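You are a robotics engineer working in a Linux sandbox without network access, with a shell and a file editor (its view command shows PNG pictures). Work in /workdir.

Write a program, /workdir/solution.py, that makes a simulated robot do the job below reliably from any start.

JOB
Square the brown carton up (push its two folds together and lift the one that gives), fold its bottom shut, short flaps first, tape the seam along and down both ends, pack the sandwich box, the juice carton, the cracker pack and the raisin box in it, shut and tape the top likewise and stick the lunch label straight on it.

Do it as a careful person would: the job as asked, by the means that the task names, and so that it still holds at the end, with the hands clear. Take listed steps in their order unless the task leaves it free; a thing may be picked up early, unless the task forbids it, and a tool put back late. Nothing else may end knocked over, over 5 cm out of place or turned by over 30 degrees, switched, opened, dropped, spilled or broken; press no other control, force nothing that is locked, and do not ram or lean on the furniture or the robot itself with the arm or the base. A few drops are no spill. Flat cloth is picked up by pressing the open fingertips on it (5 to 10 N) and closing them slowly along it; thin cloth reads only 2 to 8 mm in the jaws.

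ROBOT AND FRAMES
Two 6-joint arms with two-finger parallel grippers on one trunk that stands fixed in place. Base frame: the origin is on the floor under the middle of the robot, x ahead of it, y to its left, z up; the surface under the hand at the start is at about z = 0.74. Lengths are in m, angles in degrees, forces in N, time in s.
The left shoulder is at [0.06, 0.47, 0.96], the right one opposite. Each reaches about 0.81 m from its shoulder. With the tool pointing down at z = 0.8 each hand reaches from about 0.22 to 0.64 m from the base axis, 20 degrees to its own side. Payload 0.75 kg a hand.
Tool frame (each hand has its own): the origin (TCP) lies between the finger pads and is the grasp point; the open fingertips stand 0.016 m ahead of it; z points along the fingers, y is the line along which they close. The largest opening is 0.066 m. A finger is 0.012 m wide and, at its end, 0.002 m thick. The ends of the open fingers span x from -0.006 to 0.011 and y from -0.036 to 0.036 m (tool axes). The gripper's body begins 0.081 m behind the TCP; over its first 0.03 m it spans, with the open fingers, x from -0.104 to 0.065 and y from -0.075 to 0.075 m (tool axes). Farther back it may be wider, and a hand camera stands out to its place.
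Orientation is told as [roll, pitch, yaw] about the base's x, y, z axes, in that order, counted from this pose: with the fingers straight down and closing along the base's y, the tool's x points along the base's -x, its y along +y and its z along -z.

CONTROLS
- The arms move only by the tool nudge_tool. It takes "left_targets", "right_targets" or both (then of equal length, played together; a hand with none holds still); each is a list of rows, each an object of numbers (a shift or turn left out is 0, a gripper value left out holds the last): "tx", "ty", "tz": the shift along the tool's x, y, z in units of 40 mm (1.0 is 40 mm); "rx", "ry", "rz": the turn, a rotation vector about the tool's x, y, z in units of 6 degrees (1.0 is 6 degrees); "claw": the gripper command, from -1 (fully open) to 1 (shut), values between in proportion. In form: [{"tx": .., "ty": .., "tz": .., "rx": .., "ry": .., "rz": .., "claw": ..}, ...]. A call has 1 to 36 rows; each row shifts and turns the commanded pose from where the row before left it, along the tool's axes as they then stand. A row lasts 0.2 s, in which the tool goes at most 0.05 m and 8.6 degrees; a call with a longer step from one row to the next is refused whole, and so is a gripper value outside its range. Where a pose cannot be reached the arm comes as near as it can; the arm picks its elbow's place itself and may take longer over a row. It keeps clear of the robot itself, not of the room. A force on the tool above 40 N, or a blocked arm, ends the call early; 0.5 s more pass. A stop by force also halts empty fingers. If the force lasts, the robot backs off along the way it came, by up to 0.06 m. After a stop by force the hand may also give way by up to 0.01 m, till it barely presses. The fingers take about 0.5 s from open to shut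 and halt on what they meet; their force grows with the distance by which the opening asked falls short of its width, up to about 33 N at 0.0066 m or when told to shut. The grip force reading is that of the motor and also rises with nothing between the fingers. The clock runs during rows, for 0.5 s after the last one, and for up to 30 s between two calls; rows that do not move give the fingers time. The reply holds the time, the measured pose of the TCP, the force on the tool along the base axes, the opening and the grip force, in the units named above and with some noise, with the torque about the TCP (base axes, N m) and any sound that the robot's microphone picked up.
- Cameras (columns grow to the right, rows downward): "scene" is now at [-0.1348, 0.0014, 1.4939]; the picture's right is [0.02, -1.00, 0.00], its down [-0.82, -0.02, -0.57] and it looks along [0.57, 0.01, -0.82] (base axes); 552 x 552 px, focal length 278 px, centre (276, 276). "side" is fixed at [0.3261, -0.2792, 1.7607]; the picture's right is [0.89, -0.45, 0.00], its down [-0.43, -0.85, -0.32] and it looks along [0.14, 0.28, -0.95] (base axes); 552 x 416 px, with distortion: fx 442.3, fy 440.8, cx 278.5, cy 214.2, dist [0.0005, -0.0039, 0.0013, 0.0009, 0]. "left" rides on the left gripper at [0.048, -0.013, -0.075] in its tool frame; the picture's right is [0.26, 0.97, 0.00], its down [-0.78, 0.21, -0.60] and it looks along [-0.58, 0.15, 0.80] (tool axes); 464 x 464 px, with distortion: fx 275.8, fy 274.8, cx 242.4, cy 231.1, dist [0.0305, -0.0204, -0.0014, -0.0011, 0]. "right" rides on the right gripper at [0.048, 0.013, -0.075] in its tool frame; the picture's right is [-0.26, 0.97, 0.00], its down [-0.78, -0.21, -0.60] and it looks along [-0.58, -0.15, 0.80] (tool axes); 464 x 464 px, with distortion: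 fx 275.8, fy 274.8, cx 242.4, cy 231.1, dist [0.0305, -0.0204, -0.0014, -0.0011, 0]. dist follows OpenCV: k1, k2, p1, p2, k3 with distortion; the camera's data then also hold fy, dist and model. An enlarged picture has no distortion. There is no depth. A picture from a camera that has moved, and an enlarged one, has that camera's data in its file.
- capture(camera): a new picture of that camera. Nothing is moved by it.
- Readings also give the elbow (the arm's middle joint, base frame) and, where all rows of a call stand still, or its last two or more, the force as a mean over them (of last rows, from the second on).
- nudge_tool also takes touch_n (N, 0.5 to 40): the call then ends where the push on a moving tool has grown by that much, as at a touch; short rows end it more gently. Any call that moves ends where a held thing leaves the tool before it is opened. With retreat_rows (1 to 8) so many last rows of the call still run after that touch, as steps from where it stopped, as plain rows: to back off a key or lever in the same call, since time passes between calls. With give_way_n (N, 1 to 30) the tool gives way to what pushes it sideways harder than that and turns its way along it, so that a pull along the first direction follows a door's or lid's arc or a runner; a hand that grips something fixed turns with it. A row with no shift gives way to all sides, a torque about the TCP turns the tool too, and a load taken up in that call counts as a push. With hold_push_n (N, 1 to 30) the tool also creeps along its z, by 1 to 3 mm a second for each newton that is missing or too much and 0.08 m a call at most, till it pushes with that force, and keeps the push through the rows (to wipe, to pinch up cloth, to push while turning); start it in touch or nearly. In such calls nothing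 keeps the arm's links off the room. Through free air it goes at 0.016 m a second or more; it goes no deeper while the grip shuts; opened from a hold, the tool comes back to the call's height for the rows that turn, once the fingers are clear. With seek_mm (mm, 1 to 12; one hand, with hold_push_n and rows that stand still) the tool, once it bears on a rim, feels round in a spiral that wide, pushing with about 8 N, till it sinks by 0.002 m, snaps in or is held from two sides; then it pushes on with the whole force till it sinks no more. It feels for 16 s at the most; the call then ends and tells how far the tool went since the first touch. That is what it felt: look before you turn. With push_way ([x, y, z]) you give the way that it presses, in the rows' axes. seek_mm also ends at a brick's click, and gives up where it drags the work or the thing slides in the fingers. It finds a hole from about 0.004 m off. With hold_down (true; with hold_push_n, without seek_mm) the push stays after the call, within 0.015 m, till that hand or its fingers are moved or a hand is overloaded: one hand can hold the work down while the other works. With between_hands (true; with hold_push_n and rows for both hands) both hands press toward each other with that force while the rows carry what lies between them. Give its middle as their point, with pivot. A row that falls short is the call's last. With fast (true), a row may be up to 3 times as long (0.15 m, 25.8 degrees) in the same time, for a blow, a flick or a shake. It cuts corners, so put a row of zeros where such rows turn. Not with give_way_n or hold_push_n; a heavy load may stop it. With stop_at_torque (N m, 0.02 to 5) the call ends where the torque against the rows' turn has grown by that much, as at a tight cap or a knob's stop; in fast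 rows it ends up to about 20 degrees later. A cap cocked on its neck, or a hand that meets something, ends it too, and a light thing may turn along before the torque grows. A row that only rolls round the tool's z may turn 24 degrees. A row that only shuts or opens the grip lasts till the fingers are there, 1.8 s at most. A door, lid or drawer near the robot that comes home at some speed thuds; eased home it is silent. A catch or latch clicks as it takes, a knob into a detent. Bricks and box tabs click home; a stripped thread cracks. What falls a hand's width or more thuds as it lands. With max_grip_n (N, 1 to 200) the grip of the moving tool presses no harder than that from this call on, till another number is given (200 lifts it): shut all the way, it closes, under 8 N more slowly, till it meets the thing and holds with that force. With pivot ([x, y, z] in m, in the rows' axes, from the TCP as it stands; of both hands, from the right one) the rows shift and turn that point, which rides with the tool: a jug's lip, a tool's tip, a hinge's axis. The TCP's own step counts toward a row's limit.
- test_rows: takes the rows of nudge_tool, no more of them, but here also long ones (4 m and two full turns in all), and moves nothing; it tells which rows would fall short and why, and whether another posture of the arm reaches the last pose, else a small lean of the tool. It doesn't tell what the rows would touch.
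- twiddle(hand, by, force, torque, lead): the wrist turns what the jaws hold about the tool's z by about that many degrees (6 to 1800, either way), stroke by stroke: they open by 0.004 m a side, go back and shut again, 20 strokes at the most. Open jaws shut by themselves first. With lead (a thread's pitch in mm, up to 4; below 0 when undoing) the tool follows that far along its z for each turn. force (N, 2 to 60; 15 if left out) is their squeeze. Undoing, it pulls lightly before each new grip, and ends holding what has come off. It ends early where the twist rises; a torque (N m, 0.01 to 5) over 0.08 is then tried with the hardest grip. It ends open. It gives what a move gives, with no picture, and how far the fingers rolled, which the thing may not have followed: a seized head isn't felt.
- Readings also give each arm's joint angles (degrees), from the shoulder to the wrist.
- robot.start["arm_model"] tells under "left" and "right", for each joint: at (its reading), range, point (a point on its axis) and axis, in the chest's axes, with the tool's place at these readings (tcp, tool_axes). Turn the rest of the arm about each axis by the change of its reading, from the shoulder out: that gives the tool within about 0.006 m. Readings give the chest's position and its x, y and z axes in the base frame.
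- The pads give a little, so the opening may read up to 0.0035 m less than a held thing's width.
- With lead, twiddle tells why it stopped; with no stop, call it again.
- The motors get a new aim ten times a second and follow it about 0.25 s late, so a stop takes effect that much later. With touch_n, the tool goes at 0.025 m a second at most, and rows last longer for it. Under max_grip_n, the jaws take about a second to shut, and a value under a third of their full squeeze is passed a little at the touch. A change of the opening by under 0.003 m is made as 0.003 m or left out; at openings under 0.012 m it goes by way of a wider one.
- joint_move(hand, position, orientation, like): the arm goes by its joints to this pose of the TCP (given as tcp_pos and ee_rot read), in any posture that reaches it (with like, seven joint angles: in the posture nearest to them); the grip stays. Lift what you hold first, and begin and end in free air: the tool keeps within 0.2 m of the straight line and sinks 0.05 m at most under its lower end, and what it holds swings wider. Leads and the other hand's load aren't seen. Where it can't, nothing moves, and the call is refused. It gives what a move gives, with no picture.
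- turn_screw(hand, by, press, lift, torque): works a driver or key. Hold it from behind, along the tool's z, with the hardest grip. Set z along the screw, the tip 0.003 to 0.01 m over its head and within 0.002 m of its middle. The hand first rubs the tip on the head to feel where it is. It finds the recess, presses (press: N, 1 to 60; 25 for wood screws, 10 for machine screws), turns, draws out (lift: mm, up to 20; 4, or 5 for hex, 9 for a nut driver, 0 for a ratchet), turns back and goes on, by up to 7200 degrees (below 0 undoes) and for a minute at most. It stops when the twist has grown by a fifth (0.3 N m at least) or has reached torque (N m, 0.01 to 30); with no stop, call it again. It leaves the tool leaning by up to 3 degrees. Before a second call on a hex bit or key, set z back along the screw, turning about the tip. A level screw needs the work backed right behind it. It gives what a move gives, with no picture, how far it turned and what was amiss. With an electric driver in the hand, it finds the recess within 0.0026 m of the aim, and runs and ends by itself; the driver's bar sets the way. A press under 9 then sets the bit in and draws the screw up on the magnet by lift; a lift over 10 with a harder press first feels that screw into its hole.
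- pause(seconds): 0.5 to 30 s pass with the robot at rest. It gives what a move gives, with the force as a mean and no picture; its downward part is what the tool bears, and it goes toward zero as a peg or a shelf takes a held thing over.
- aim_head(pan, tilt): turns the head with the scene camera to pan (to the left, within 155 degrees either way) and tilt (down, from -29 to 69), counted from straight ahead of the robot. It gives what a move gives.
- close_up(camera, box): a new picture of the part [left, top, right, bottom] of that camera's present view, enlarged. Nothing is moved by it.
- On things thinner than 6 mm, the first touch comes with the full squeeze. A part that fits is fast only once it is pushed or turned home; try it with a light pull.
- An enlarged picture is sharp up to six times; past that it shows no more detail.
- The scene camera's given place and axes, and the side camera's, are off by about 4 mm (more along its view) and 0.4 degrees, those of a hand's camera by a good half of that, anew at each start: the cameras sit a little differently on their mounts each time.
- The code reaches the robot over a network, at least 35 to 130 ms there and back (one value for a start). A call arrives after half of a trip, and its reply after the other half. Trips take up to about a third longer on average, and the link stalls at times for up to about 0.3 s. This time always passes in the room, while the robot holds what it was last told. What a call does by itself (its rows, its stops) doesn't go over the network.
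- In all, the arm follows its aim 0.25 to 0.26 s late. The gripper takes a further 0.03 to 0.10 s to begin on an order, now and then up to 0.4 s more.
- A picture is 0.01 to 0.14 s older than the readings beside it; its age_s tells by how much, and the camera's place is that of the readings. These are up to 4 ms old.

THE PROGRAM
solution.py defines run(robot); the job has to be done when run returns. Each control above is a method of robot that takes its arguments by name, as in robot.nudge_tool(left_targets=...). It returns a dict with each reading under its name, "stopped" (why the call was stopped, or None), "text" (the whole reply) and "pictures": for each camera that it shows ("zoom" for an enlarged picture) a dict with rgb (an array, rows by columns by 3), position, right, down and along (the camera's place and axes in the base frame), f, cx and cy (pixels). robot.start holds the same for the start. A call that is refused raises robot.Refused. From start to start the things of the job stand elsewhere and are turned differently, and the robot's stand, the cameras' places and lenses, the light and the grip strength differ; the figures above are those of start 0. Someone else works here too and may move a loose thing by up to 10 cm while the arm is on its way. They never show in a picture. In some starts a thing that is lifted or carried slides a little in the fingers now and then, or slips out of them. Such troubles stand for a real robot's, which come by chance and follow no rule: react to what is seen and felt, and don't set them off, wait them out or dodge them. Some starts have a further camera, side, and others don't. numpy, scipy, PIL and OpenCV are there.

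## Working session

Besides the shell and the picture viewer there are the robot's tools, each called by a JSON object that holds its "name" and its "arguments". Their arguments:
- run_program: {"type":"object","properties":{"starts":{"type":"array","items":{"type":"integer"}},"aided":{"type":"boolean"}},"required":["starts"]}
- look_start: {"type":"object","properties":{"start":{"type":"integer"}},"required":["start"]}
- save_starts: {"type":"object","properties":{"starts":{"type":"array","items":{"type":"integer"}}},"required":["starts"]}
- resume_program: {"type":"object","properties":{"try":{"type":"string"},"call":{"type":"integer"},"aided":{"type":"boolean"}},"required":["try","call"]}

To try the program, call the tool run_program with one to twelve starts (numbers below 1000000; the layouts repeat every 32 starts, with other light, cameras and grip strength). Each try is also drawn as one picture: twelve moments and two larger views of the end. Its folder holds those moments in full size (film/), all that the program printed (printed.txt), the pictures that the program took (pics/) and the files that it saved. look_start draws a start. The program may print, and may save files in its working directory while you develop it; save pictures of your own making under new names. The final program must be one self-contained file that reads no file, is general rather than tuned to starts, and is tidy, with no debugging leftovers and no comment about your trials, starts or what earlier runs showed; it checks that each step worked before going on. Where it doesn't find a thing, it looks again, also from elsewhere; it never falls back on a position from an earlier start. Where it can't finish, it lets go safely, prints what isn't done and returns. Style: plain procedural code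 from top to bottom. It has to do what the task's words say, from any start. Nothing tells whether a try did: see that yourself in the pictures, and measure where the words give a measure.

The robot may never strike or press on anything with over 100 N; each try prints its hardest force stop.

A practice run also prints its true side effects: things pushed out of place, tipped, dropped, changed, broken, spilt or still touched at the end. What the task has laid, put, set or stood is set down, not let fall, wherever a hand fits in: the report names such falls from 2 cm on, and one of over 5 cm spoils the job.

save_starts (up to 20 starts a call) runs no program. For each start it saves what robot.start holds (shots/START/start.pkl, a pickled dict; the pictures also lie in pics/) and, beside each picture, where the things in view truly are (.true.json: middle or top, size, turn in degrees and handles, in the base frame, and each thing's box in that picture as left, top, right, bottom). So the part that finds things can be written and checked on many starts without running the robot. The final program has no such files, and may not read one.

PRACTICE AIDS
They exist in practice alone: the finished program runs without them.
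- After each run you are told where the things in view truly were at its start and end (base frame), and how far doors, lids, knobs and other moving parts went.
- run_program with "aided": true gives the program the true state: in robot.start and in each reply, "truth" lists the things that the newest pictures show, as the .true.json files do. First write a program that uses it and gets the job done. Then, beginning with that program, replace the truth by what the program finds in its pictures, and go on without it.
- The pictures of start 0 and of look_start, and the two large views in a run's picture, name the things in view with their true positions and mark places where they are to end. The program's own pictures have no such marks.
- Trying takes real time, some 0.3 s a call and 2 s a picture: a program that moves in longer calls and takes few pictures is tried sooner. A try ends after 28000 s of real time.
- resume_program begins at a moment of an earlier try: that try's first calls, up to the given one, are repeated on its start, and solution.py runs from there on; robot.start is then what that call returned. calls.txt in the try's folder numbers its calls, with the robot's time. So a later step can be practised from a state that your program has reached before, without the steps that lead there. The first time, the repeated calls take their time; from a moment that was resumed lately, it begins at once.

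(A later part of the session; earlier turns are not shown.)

```bash
cd /workdir; cat > lg.sh <<'EOF'
#!/bin/bash
# lg.sh run fromjob [width]
d=$(ls -d /workdir/runs/*${1}* | tail -1); awk "/== ${2:-0} /{f=1} f" $d/log.txt | sed 's/  */ /g; s/\[ /[/g; s/ \]/]/g; s/0\./\./g; s/\([0-9]\)\.\([] ]\)/\1\2/g; s/\.0 / /g' | sed 's/\([1-9]\)\.\([] ]\)/\10\2/g' | cut -c1-${3:-190}
EOF
cat > lg.sh <<'EOF'
#!/bin/bash
# lg.sh run fromjob [width]
d=$(ls -d /workdir/runs/*${1} | tail -1); awk "/== ${2:-0} /{f=1} f" $d/log.txt | sed -E 's/  */ /g; s/\[ /[/g; s/ \]/]/g; s/([^0-9])0\.([0-9])/\1.\2/g; s/([0-9])\.0?([] ])/\1\2/g; s/([0-9][0-9]\.[0-9])[0-9]+/\1/g' | cut -c1-${3:-190}
EOF
./lg.sh 059_start4 2 | head -90
```

```text
[91] == 2 stand_bottom_up t=171 cpu=6
[92] seen tube [.388 -.018 -92.3 86.6] .079 | m[.384 -.024 .819] y-92 t0 rw=91
[92] seen on flaps [.341 -.022 -92.4] .245 | m[.384 -.024 .819] y-92 t0 rw=91
[92] place [.36 -.01 -102] .230
[102] clamped | m[.387 -.021 .819] y-93 t0 lw=91 rw=91 F [-3 14 1] [-5 -14 2]
[104] rolled | m[.357 -.01 .907] y-100 t90 lw=88 rw=88 F [-6 12 2] [-0 -10 3]
[106] down | m[.357 -.01 .867] y-101 t90 lw=88 rw=88 F [-4 14 5] [-7 -14 6]
[115] seen tube [.409 -.014 -104.0 95.2] .173 | m[.352 -.009 .866] y-101 t90 lw=88 rw=88
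[115] seen on flaps [.357 -.01 -101.8] .093 | m[.352 -.009 .866] y-101 t90 lw=88 rw=88
[115] == 3 fold_short_flaps t=216 cpu=8
[116] seen standing [.358 -.008 -101.2 1.774 75 -3.589 3.752] .071 | m[.352 -.009 .866] y-101 t90 lw=88 rw=88
[121] creasing | m[.354 -.006 .866] y-102 t90 lbf=130 lw=88 rbf=135 rw=88 F [-0 0 4] [1 -1 5]
[126] seen standing [.361 -.005 -102.7 75 75 -4.185 4.808] .056 | m[.354 -.006 .866] y-102 t90 lbf=78 lw=88 rbf=82 rw=88
[126] == 4 turn_for_taping t=248 cpu=9
[127] seen standing [.36 -.005 -103.3] .074 | m[.354 -.006 .866] y-102 t90 lbf=78 lw=88 rbf=82 rw=88
[127] place [.29 -.03 -17.5] .750
[130] flap .002
[135] seen standing [.31 -.028 -16.9] .065 | m[.306 -.029 .866] y-20 t90 fbf=1 lbf=78 rbf=81
[135] place [.29 -.03 -17.5] .750
[138] flap .002
[143] seen standing [.309 -.035 -17.8] .063 | m[.305 -.035 .866] y-21 t90 lbf=78 rbf=81
[143] place [.29 -.03 -17.5] .750
[146] flap .002
[151] seen standing [.309 -.036 -17.5] .065 | m[.305 -.036 .866] y-20 t90 lbf=77 rbf=81
[151] place [.29 -.03 -17.5] .750
[151] == 5 fold_long_flaps t=315 cpu=14
[152] seen standing [.309 -.036 -17.5 75 75 -1.973 .117] .062 | m[.305 -.036 .866] y-20 t90 lbf=77 rbf=81
[160] 48 | m[.303 -.045 .866] y-22 t90 bbf=29 btf=-5 fbf=6 ftf=6 lbf=81 lw=88 rbf=87 F [-9 23 19] [-3 -9 26]
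[169] 40 | m[.306 -.036 .866] y-22 t90 bbf=90 btf=2 fbf=39 lbf=90 lw=87 rbf=90 F [-2 2 5] [-1 -1 10]
[180] seen standing [.318 -.041 -20.7 80 80 75.2 61.0] .057 | m[.305 -.04 .866] y-23 t90 fbf=52 ftf=1 lbf=89 rbf=89
[180] == 6 tape_seam t=381 cpu=16
[181] seen standing [.317 -.04 -20.7 85 85 68.6 60.1] .056 | m[.305 -.04 .866] y-23 t90 fbf=52 ftf=1 lbf=89 rbf=89
[186] gun [-2.437 -5.625 0] .920
[189] gun width .022
[193] held [50 -.002 .001] .642 .021
[193] gun err [-3 -5 -1] tilt 94 84
[197] ruler | m[.305 -.039 .866] y-23 t90 bbf=90 fbf=90 lbf=90 lw=87 rbf=90 rw=87 F [3 -1 24] [3 3 -2]
[201] bear 8.000 [15.5 7 -.7]
[202] bear 16.0 [17.3 7.5 -.6]
[204] touch | m[.305 -.039 .866] y-23 t90 bbf=90 fbf=90 lbf=90 lw=87 rbf=90 rw=87 F [0 -1 24] [18 8 -2]
[205] heard: rip, rip
[206] heard: rip
[207] bear -7.100 [4.7 5.8 14]
[208] bear -7.400 [-6.3 -4.7 2.1]
[210] heard: rip
[211] top | m[.305 -.038 .866] y-23 t90 bbf=90 fbf=90 lbf=90 lw=87 rbf=90 rw=87 F [1 -1 24] [6 6 11]
[216] bear -.600 [1.8 .4 5.4]
[217] bear -.500 [0 -4.1 0]
[219] heard: rip, rip, rip, rip
[221] edge | m[.305 -.038 .866] y-23 t90 bbf=90 btf=3 fbf=90 lbf=90 lw=87 rbf=90 rw=87 F [1 -1 17] [2 -12 -4]
[222] right hand out of reach, approached as far as the arm can: row 8 (row 8: the arm would meet the robot's body; short by .005 m and 1 degrees)
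[222] TROUBLE a hand was stopped: out of reach
[230] TROUBLE it found no way there; nothing moved
[235] heard: snap
[242] seen standing [.317 -.04 -20.6 85 85 90 90] .065 | m[.305 -.039 .866] y-23 t90 fbf=90 lbf=90 rbf=90 rw=87
[243] == 7 lay_on_end t=474 cpu=18
[244] seen taped [.311 -.04 -19.5] .056 | m[.305 -.039 .866] y-23 t90 fbf=90 lbf=90 rbf=90 rw=87
[244] seen on end [.325 -.047 -19.2] .122 | m[.305 -.039 .866] y-23 t90 fbf=90 lbf=90 rbf=90 rw=87
[244] place [.415 .06 -8.5] .390
[254] clamped | m[.309 -.041 .866] y-20 t90 bbf=90 fbf=90 lbf=90 lw=87 rbf=90 rw=87 F [0 14 2] [-4 -15 -6]
[256] rolled | m[.412 .058 .926] y-74 t92 bbf=90 fbf=90 lbf=90 lw=87 rbf=90 rw=87 F [-7 13 3] [-9 -17 2]
[258] down | m[.413 .057 .853] y-98 t91 bbf=90 fbf=90 lbf=90 lw=87 rbf=90 rw=87 F [-7 13 8] [-10 -16 6]
[267] seen taped [.398 .069 -8.357] .098 | m[.404 .058 .849] y81 t87 ltf=1 lw=87
[267] seen on end [.41 .061 -8.717] .167 | m[.404 .058 .849] y81 t87 ltf=1 lw=87
[267] place [.415 .06 -8.5] .000
[277] clamped | m[.409 .068 .849] y84 t87 bbf=90 fbf=90 lbf=90 ltf=1 lw=87 rbf=90 F [-5 12 5] [-5 -14 -1]
[279] rolled | m[.393 .065 .913] y170 t89 bbf=90 btf=2 fbf=90 ftf=2 lbf=90 ltf=1 lw=87 rbf=90 F [-6 13 1] [-9 -16 4]
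[281] down | m[.393 .065 .835] y169 t89 bbf=90 btf=2 fbf=90 ftf=2 lbf=90 ltf=1 lw=87 rbf=90 F [-6 13 3] [-9 -15 4]
[290] seen taped [.396 .066 -9.731] .088 | m[.392 .065 .792] y169 t90 btf=2 rw=87
[290] seen on end [.411 .059 -10.1] .176 | m[.392 .065 .792] y169 t90 btf=2 rw=87
[290] place [.415 .06 -8.5] .000
[300] clamped | m[.388 .063 .792] y168 t90 bbf=90 btf=8 fbf=90 ftf=8 ltf=1 rbf=90 rw=87 F [-3 9 2] [-4 -10 -0]
[302] rolled | m[.329 .069 .929] y19 t91 bbf=90 btf=11 fbf=90 ftf=10 ltf=1 rbf=90 rw=87 F [-6 10 2] [-9 -13 2]
[304] down | m[.333 .067 .849] y99 t93 bbf=90 btf=11 fbf=90 ftf=10 ltf=1 rbf=90 rw=87 F [-6 11 3] [-7 -12 6]
[313] seen taped [.391 .061 -4.509] .156 | m[.33 .065 .849] y82 t93 bbf=90 btf=1 rbf=90 rw=87
[313] seen on end [.405 .056 -6.73] .091 | m[.33 .065 .849] y82 t93 bbf=90 btf=1 rbf=90 rw=87
[313] == 8 stand_upright t=612 cpu=21
[314] seen on end [.405 .056 -6.717] .093 | m[.33 .065 .849] y82 t93 bbf=90 btf=1 rbf=90 rw=87
[314] seen upright [.392 .064 -5.383] .146 | m[.33 .065 .849] y82 t93 bbf=90 btf=1 rbf=90 rw=87
[314] place [.32 .02 -111] .640
[317] flap .000
[319] righted | m[.355 .061 .849] y72 t93 bbf=90 fbf=90 ftf=1 lbf=90 lw=87 rbf=90 rw=87 F [1 -0 6] [0 1 0]
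[323] seen on end [.39 .015 -99.5] .163 | m[.354 .061 .849] y72 t93 bbf=90 fbf=90 rbf=90 rw=87
[323] seen upright [.429 .078 -147.5] .296 | m[.354 .061 .849] y72 t93 bbf=90 fbf=90 rbf=90 rw=87
[323] TROUBLE the carton does not lie as it should
[330] seen on end [.389 .015 -99.7] .165 | m[.354 .061 .849] y72 t93 bbf=90 fbf=90 rbf=90 rw=87
[330] seen upright [.429 .078 -147.5] .297 | m[.354 .061 .849] y72 t93 bbf=90 fbf=90 rbf=90 rw=87
[330] TROUBLE the carton does not lie as it should
[337] seen on end [.39 .015 -99.6] .164 | m[.354 .061 .849] y72 t93 bbf=90 fbf=90 rbf=90 rw=87
[337] seen upright [.429 .078 -147.5] .295 | m[.354 .061 .849] y72 t93 bbf=90 fbf=90 rbf=90 rw=87
```

```bash
cd /workdir && ls && wc -l src/*.py
```

```text
__pycache__
ck
dev.py
dr.sh
dry.py
drylib.py
ed.py
exp.py
lay.py
lg.sh
mk.sh
mont.py
off.py
old
pics
pk.py
runs
shots
solution.py
src
start0
t1.py
t2.py
t3.py
v
zz.sh
  498 src/00_base.py
  304 src/10_vision.py
  111 src/20_flat.py
  142 src/30_things.py
  108 src/40_carton.py
  270 src/45_square.py
  108 src/50_shut.py
  151 src/55_tape.py
  194 src/60_pack.py
   75 src/80_run.py
 1961 total
```

```bash
cd /workdir && cat src/00_base.py
```

```text
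"""Square up, tape, pack, shut and label a lunch carton with two arms."""
import cv2
import numpy as np
from scipy.ndimage import map_coordinates
from scipy.spatial.transform import Rotation

X, Y, Z = np.eye(3)
TABLE = 0.74
HANDS = ("left", "right")
SIDE = {"left": -1, "right": 1}
S = {}  # what the program knows: readings, commands, calibration


class Trouble(Exception):
    """A step cannot be done."""


# ---------------------------------------------------------------- geometry

def sind(a):
    return np.sin(np.radians(a))


def cosd(a):
    return np.cos(np.radians(a))


def atand(y, x):
    return np.degrees(np.arctan2(y, x))


def wrap(a, period=360):
    return (a + period / 2) % period - period / 2


def norm(v):
    return float(np.linalg.norm(v))


def unit(v):
    return np.asarray(v, float) / norm(v)


def vec(*v):
    return np.array(v, float)


def rx(a):
    c, s = cosd(a), sind(a)
    return np.array([[1, 0, 0], [0, c, -s], [0, s, c]])


def ry(a):
    c, s = cosd(a), sind(a)
    return np.array([[c, 0, s], [0, 1, 0], [-s, 0, c]])


def rz(a):
    c, s = cosd(a), sind(a)
    return np.array([[c, -s, 0], [s, c, 0], [0, 0, 1]])


def turn(rotvec):
    return Rotation.from_rotvec(rotvec, degrees=True).as_matrix()


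def rotvec(R):
    return Rotation.from_matrix(R).as_rotvec(degrees=True)


def heading(azimuth, tilt=90):
    """A direction at this azimuth, tilted this far from straight down."""
    return vec(cosd(azimuth) * sind(tilt), sind(azimuth) * sind(tilt), -cosd(tilt))


def axes(z, x=None, y=None):
    """Tool axes with the fingers along z, and x or y as near as can be to the given one."""
    z = unit(z)
    if y is not None:
        x = np.cross(y, z)
    x = unit(x - z * np.dot(x, z))
    return np.column_stack([x, np.cross(z, x), z])


def tip_at(point, R):
    """The tool pose that has the fingertips at this point."""
    return point - 0.016 * R[:, 2], R


def blend(a, b, t):
    return a[0] + (b[0] - a[0]) * t, a[1] @ turn(rotvec(a[1].T @ b[1]) * t)


def compose(a, b):
    return a[0] + a[1] @ b[0], a[1] @ b[1]


def inverse(a):
    return -a[1].T @ a[0], a[1].T


def shifted(pose, by):
    return pose[0] + by, pose[1]


# -------------------------------------------------------------- kinematics

DOWN = np.diag([-1.0, 1.0, -1.0])
Q_LOW = vec(-175, -104, 2, -175, -105, -175)
Q_HIGH = vec(175, 70, 178, 175, 126, 175)
UPPER_ARM = vec(0.05955, 0, 0.3)
FOREARM, HAND = 0.3, 0.1997
SAG = vec(0, 0.11, 0.09, 0.5, 0.2, 0.5)  # degrees per N m of the arm's own weight
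GIVE = vec(0.76, 0.22, 0.24, 0.65, 0.2, 5.5)  # degrees per N m from outside
FRICTION = vec(0.08, 0.66, 0.4, 0.14, 0.18, 0.12)  # degrees by which a moving joint trails


def shoulder(hand):
    return vec(0.06, -0.47 * SIDE[hand], 0.96)


def bearing(hand, point):
    d = point - shoulder(hand)
    return atand(d[1], d[0])


def links(hand, q):
    """The joints' axes and places, and the tool's pose."""
    s = SIDE[hand]
    waist = rz(s * q[0])
    upper = waist @ ry(q[1])
    fore = upper @ ry(q[2])
    fork = fore @ rz(s * q[3])
    R = fork @ ry(q[4]) @ rz(s * q[5])
    top = shoulder(hand)
    elbow = top + upper @ UPPER_ARM
    wrist = elbow + FOREARM * fore[:, 2]
    axis = np.array([s * Z, waist[:, 1], waist[:, 1], s * fore[:, 2], fork[:, 1], s * R[:, 2]])
    return axis, np.array([top, top, elbow, wrist, wrist, wrist]), (wrist + HAND * R[:, 2], R)


def forward(hand, q):
    return links(hand, q)[2]


def arm_angles(hand, wrist):
    """The first three joint angles that put the wrist here, or as near as the arm reaches."""
    d, upper = wrist - shoulder(hand), norm(UPPER_ARM)
    c = np.clip((d @ d - upper ** 2 - FOREARM ** 2) / (2 * upper * FOREARM), -1, 1)
    bend, crook = np.degrees(np.arccos(c)), atand(UPPER_ARM[0], UPPER_ARM[2])
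    lift = atand(np.hypot(d[0], d[1]), d[2]) - atand(FOREARM * sind(bend), upper + FOREARM * c) - crook
    return vec(SIDE[hand] * atand(d[1], d[0]), lift, bend + crook)


def postures(hand, pose, margin=0.0):
    """The sets of joint angles that reach this pose."""
    s, wrist = SIDE[hand], pose[0] - HAND * pose[1][:, 2]
    if norm(wrist - shoulder(hand)) > norm(UPPER_ARM) + FOREARM:
        return []
    arm = arm_angles(hand, wrist)
    M = (rz(s * arm[0]) @ ry(arm[1] + arm[2])).T @ pose[1]
    pitch = np.degrees(np.arccos(np.clip(M[2, 2], -1, 1)))
    both = [vec(*arm, s * atand(f * M[1, 2], f * M[0, 2]), f * pitch, s * atand(f * M[2, 1], -f * M[2, 0])) for f in (1, -1)]
    return [q for q in both if np.all(q > Q_LOW + margin) and np.all(q < Q_HIGH - margin)]


def nearest_posture(hand, pose, like):
    found = postures(hand, pose)
    if not found:
        raise Trouble(f"the {hand} hand cannot reach {np.round(pose[0], 3)}")
    return min(found, key=lambda q: np.abs(q - like).sum())


def ease(hand, poses):
    """The posture from which the arm best follows these poses, and how many degrees it has to spare."""
    best = (None, -90)
    for first in postures(hand, poses[0]):
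        way = [first]
        for pose in poses[1:]:
            way += sorted(postures(hand, pose), key=lambda q: np.abs(q - way[-1]).sum())[:1]
        if len(way) == len(poses):
            way = np.array(way)
            jump = np.abs(np.diff(way, axis=0)).max(initial=0)
            spare = min((way - Q_LOW).min(), (Q_HIGH - way).min(), np.abs(way[:, 4]).min() - 10, way[:, 2].min() - 20, 70 - jump)
            best = max(best, (first, min(spare, 25) - np.abs(way[:, [3, 5]]).mean() / 20), key=lambda b: b[1])
    return best


def droop(hand, q):
    """How far the joints give way under the arm's weight and its load."""
    axis, at, (p, R) = links(hand, q)
    top, elbow, wrist = at[1], at[2], at[3]
    masses = [(1, 0.8, top + 0.75 * (elbow - top)), (2, 1.11, elbow + 0.49 * (wrist - elbow)),
              (4, 0.53, wrist + 0.058 * R[:, 2]), (5, 0.59, wrist + R @ vec(-0.024, 0, 0.112))]
    torque = np.zeros(6)
    for last, mass, centre in masses:
        torque[:last + 1] += (np.cross(centre - at, -9.81 * mass * Z) * axis).sum(1)[:last + 1]
    mass, centre = S["load"][hand]
    outside = np.cross(p + R @ centre - at, -9.81 * mass * Z) - np.cross(p + R @ S["point"][hand] - at, S["push"][hand])
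    return SAG * torque + GIVE * (outside * axis).sum(1)


# ------------------------------------------------------------------ motion

def call(name, **arguments):
    reply = getattr(S["robot"], name)(**arguments)
    if "left_tcp_pos" in reply:
        S["reading"] = reply
    return reply


def read_joints(hand):
    return np.delete(S["reading"][hand + "_joint angles"], 2)


def read_pose(hand):
    r = S["reading"]
    return np.array(r[hand + "_tcp_pos"]), Rotation.from_euler("xyz", r[hand + "_ee_rot"], degrees=True).as_matrix() @ DOWN


def corrected(hand, q, pose, offset):
    """A pose as read, put right by the offsets of the joints."""
    return compose(compose(forward(hand, q + offset), inverse(forward(hand, q))), pose)


def pose_of(hand):
    """Where the tool truly is."""
    return corrected(hand, read_joints(hand), read_pose(hand), S["offset"][hand])


def aim_of(hand):
    """Where the tool was last meant to be."""
    return forward(hand, S["aim"][hand])


def width_of(hand):
    return S["reading"][hand + "_gripper_width"]


def force_on(hand):
    return np.array(S["reading"][hand + "_ft_force"])


def begin(robot):
    S.update(robot=robot, reading=robot.start, aim={}, sent={}, lean={}, load={}, offset={}, mount={}, trim={},
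             push={}, point={}, order={}, lost={}, things={}, at={}, held={}, holding=None, head=np.zeros(6), view=None)
    for hand in HANDS:
        S["offset"][hand], S["mount"][hand], S["trim"][hand] = np.zeros(6), np.zeros(6), np.zeros(6)
        S["load"][hand], S["point"][hand] = (0.0, np.zeros(3)), 0.016 * Z
        take_stock(hand)


def take_stock(hand):
    """Start afresh from where the arm has come to rest."""
    S["aim"][hand] = read_joints(hand) + S["offset"][hand]
    S["sent"][hand], S["lean"][hand], S["push"][hand] = read_pose(hand), np.zeros(6), np.zeros(3)
    S["order"][hand], S["lost"][hand] = read_joints(hand), True


def command_for(hand, q):
    """The joint command that brings the arm truly to q, against sag and friction."""
    order = q - S["offset"][hand] - droop(hand, q) + S["trim"][hand]
    S["lean"][hand] = np.clip(S["lean"][hand] + (order - S["order"][hand]) / 0.15, -1, 1)
    S["aim"][hand], S["order"][hand] = q, order
    return np.clip(order + FRICTION * S["lean"][hand], Q_LOW + 0.2, Q_HIGH - 0.2)


def swing(hand, q):
    """Go by the joints; this also tells the arm its command anew after a stop."""
    order = command_for(hand, q)
    p, R = forward(hand, order)
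    angles = Rotation.from_matrix(R @ DOWN).as_euler("xyz", degrees=True)
    reply = call("joint_move", hand=hand, position=p.tolist(), orientation=angles.tolist(),
                 like=np.insert(order, 2, 0).tolist())
    S["sent"][hand], S["lost"][hand] = (p, R), False
    if reply["stopped"]:
        raise stop(reply["stopped"])


def stop(why):
    for hand in HANDS:
        take_stock(hand)
    return Trouble("a hand was stopped: " + why[:90])


def wake(hand):
    if S["lost"][hand]:
        swing(hand, S["aim"][hand])


def row_count(a, b, speed, spin):
    return int(np.ceil(max(norm(b[0] - a[0]) / speed, norm(rotvec(a[1].T @ b[1])) / spin) / 0.2 - 1e-6))


def move(left=None, right=None, speed=0.12, spin=32, rest=0, grip=None, push=None, least=1, **options):
    """Take one hand or both through these poses on straight lines, pushing with the given forces."""
    ways = {h: [w] if isinstance(w, tuple) else list(w) for h, w in zip(HANDS, (left, right)) if w is not None}
    for h in ways:
        wake(h)
    steps = {h: [] for h in ways}
    last = {h: aim_of(h) for h in ways}
    for goals in zip(*ways.values()):
        n = max([least] + [row_count(last[h], g, speed, spin) for h, g in zip(ways, goals)])
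        for h, g in zip(ways, goals):
            steps[h] += [blend(last[h], g, (k + 1) / n) for k in range(n)]
            last[h] = g
    joints, orders = {}, {}
    for h in ways:
        joints[h] = [S["aim"][h]]
        for pose in steps[h]:
            joints[h].append(nearest_posture(h, pose, joints[h][-1]))
    for h in ways:
        orders[h] = []
        pushes = np.linspace(S["push"][h], (push or {}).get(h, S["push"][h]), len(joints[h]))
        for q, S["push"][h] in zip(joints[h][1:], pushes[1:]):
            orders[h].append(forward(h, command_for(h, q)))
        orders[h] += orders[h][-1:] * rest
    play(orders, grip or {}, options)


def play(orders, grip, options):
    lines = {h: [S["sent"][h]] for h in orders}
    for goals in zip(*orders.values()):
        n = max([1] + [row_count(lines[h][-1], g, 0.24, 42) for h, g in zip(orders, goals)])
        for h, g in zip(orders, goals):
            lines[h] += [blend(lines[h][-1], g, (k + 1) / n) for k in range(n)]
    total = len(next(iter(lines.values()))) - 1
    for first in range(0, total, 36):
        parts = {h: line[first:first + 37] for h, line in lines.items()}
        targets = {h + "_targets": [as_row(a, b, grip.get(h)) for a, b in zip(part, part[1:])] for h, part in parts.items()}
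        reply = call("nudge_tool", **targets, **options)
        if reply["stopped"] or "out of reach" in reply["text"]:
            raise stop(reply["stopped"] or "out of reach")
        for h, part in parts.items():
            S["sent"][h] = part[-1]


def as_row(a, b, opening):
    step = np.r_[a[1].T @ (b[0] - a[0]) / 0.04, rotvec(a[1].T @ b[1]) / 6]
    row = dict(zip(("tx", "ty", "tz", "rx", "ry", "rz"), step.tolist()))
    if opening is not None:
        row["claw"] = float(np.clip(1 - 2 * opening / 0.066, -1, 1))
    return row


def go(hand, way, grip=None, push=None, **options):
    move(**{hand: way}, grip=None if grip is None else {hand: grip}, push=None if push is None else {hand: push}, **options)


def step(hand, by, **options):
    go(hand, shifted(aim_of(hand), by), **options)


def jaws(hand, opening, rows=3, **options):
    """Open or shut the fingers to this width; returns the width they have come to."""
    call("nudge_tool", **{hand + "_targets": [as_row(S["sent"][hand], S["sent"][hand], opening)] * rows}, **options)
    return width_of(hand)



# ------------------------------------------------------ ways through free air

CORNERS = np.array([[i, j, k] for i in (0, 1) for j in (0, 1) for k in (0, 1)], float)
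GRIPPER = np.vstack([np.linspace(a, b, 4) * (1, s, 1) for s in (-1, 1) for a, b in (
    ((0, 0, 16), (20, 20, -50)), ((0, 36, 16), (20, 55, -50)), ((0, 36, 16), (-20, 55, -50)), ((20, 76, -74), (20, 10, -74)),
    ((-20, 76, -74), (-20, 10, -74)), ((20, 76, -98), (-20, 76, -98)), ((65, 24, -70), (65, 24, -90)),
    ((-50, 22, -110), (-104, 22, -96)), ((-113, 22, -120), (-60, 22, -137)), ((35, 35, -110), (35, 35, -205)),
    ((-35, 35, -110), (-35, 35, -205)))]) / 1000
FURNITURE = [((vec(0, 0, TABLE - 1), np.eye(3)), vec(2, 2, 1))]
BODY = [((vec(-0.81, 0, -0.165), np.eye(3)), vec(1, 2, 1))] + [((vec(0.06, y, 0.83), np.eye(3)), vec(0.11, 0.09, 0.085)) for y in (-0.47, 0.47)]
HOME = {h: vec(0.22, -0.42 * SIDE[h], 1.24) for h in HANDS}  # a place for the wrist that is clear of everything


def placed(pose, points):
    return pose[0] + points @ pose[1].T


def lattice(low, high):
    """Points all over a box."""
    return np.stack(np.meshgrid(*[np.linspace(a, b, int((b - a) / 0.03) + 2) for a, b in zip(low, high)]), -1).reshape(-1, 3)


def footprint(x, half):
    """Points all over a rectangle, deep enough in the table to tell how far it overlaps a thing."""
    return placed((vec(x[0], x[1], TABLE - 0.1), rz(x[2])), lattice((-half[0], -half[1], 0), (*half, 0))[::2])


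def mark(name, pose, low, high):
    """Note a box that the arms have to keep clear of, in the axes of this pose; it reaches down to the floor."""
    low = (*low[:2], -TABLE)
    S["things"][name] = (compose(pose, (np.add(low, high) / 2, np.eye(3))), np.subtract(high, low) / 2)


def take_up(hand, name, points, load=(0.0, np.zeros(3))):
    """Note that this hand holds a thing that takes up these points in the tool's axes."""
    S["holding"], S["held"], S["load"][hand] = name, {hand: points}, load
    S["things"].pop(name, None)


def let_go(hand):
    S["holding"], S["held"], S["load"][hand] = None, {}, (0.0, np.zeros(3))


def gap_to(points, boxes):
    """The least distance of the points from these boxes, each given by its pose and half sides."""
    least = 1.0
    for (p, R), half in boxes:
        out = np.abs((points - p) @ R) - half
        least = min(least, (np.linalg.norm(np.maximum(out, 0), axis=1) + np.minimum(out.max(1), 0)).min())
    return least


def clearance(hand, q):
    _, at, pose = links(hand, q)
    forearm = np.linspace(at[2], at[3], 5) - 0.035 * Z
    points = np.vstack([placed(pose, GRIPPER), placed(pose, S["held"].get(hand, GRIPPER[:1])), forearm])
    return gap_to(points, FURNITURE + BODY + list(S["things"].values()))


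def wrist_of(hand, q):
    return links(hand, q)[1][3]


def leg(hand, a, b):
    """Postures on the way from a to b, the wrist on a straight line and its joints turning evenly."""
    first, last = wrist_of(hand, a), wrist_of(hand, b)
    count = int(max(np.abs(b - a).max() / 7, norm(last - first) / 0.035)) + 1
    return [np.r_[arm_angles(hand, first + (last - first) * t), (a + (b - a) * t)[3:]] for t in np.arange(1, count + 1) / count]


def route(hand, start, end):
    """The shortest chain of legs that keeps clear of the things, by way of raised postures where needed."""
    stops = [start, end]
    for q in (start, end):
        out = [wrist_of(hand, q) - shoulder(hand) + up * Z for up in (0.06, 0.12, 0.2)]
        wrists = [shoulder(hand) + d * min(1, 0.53 / norm(d)) for d in out] + [HOME[hand]]
        stops += [np.r_[arm_angles(hand, w), q[3:]] for w in wrists]
    gaps = [clearance(hand, q) for q in stops]
    queue, done = [(0, 0, [])], set()
    while True:
        queue.sort(key=lambda entry: entry[0])
        cost, at, legs = queue.pop(0)
        if at == 1:
            return legs
        if at in done:
            continue
        done.add(at)
        for to in set(range(len(stops))) - done:
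            way = leg(hand, stops[at], stops[to])
            need = min(0.03, gaps[at] - 0.003 if at == 0 else 1, gaps[to] - 0.003 if to == 1 else 1)
            short = max(0, need - min(clearance(hand, q) for q in way))
            queue.append((cost + len(way) + 2 + 10000 * short, to, legs + way))


def travel(hand, end, grip=None):
    """Go through free air to this posture; the wrist is flipped only at home."""
    wake(hand)
    start = S["aim"][hand]
    S["push"][hand] = np.zeros(3)
    if start[4] * end[4] < 0:
        home = arm_angles(hand, HOME[hand])
        travel(hand, np.r_[home, start[3:]], grip)
        start = np.r_[home, end[3:]]
        swing(hand, start)
    play({hand: [forward(hand, command_for(hand, q)) for q in route(hand, start, end)]}, {hand: grip}, {})


def approach(hand, poses, grip=None):
    """Travel to the first of these poses, in the posture from which the arm best follows the rest."""
    q, spare = ease(hand, poses)
    if q is None:
        raise Trouble(f"the {hand} hand cannot reach {np.round(poses[-1][0], 3)}")
    travel(hand, q, grip)


def park(*hands, grip=None):
    for hand in hands:
        home = np.r_[arm_angles(hand, HOME[hand]), 0, 100, 0]
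        if np.abs(S["aim"][hand] - home).max() > 5:
            travel(hand, home, grip)



def lack(room, wanted):
    return max(0.0, wanted - room) ** 2 * 1e4


def crowding(points, wanted=0.02, but=("carton",)):
    """A penalty for points that come near the things, but for those named."""
    return lack(gap_to(points, [box for name, box in S["things"].items() if name not in but]), wanted)


def strain(hand, poses, handled="carton"):
    """A penalty for poses at the limits of the arm, or with little room round the hand."""
    stretch = max(norm(p - HAND * R[:, 2] - shoulder(hand)) for p, R in poses)
    points = np.vstack([placed(pose, GRIPPER) for pose in poses])
    room = crowding(points, 0.02, (handled,)) + lack(gap_to(points, BODY), 0.02)
    return lack(0.54 - stretch, 0.015) + lack(ease(hand, poses)[1] / 1000, 0.005) + room
```

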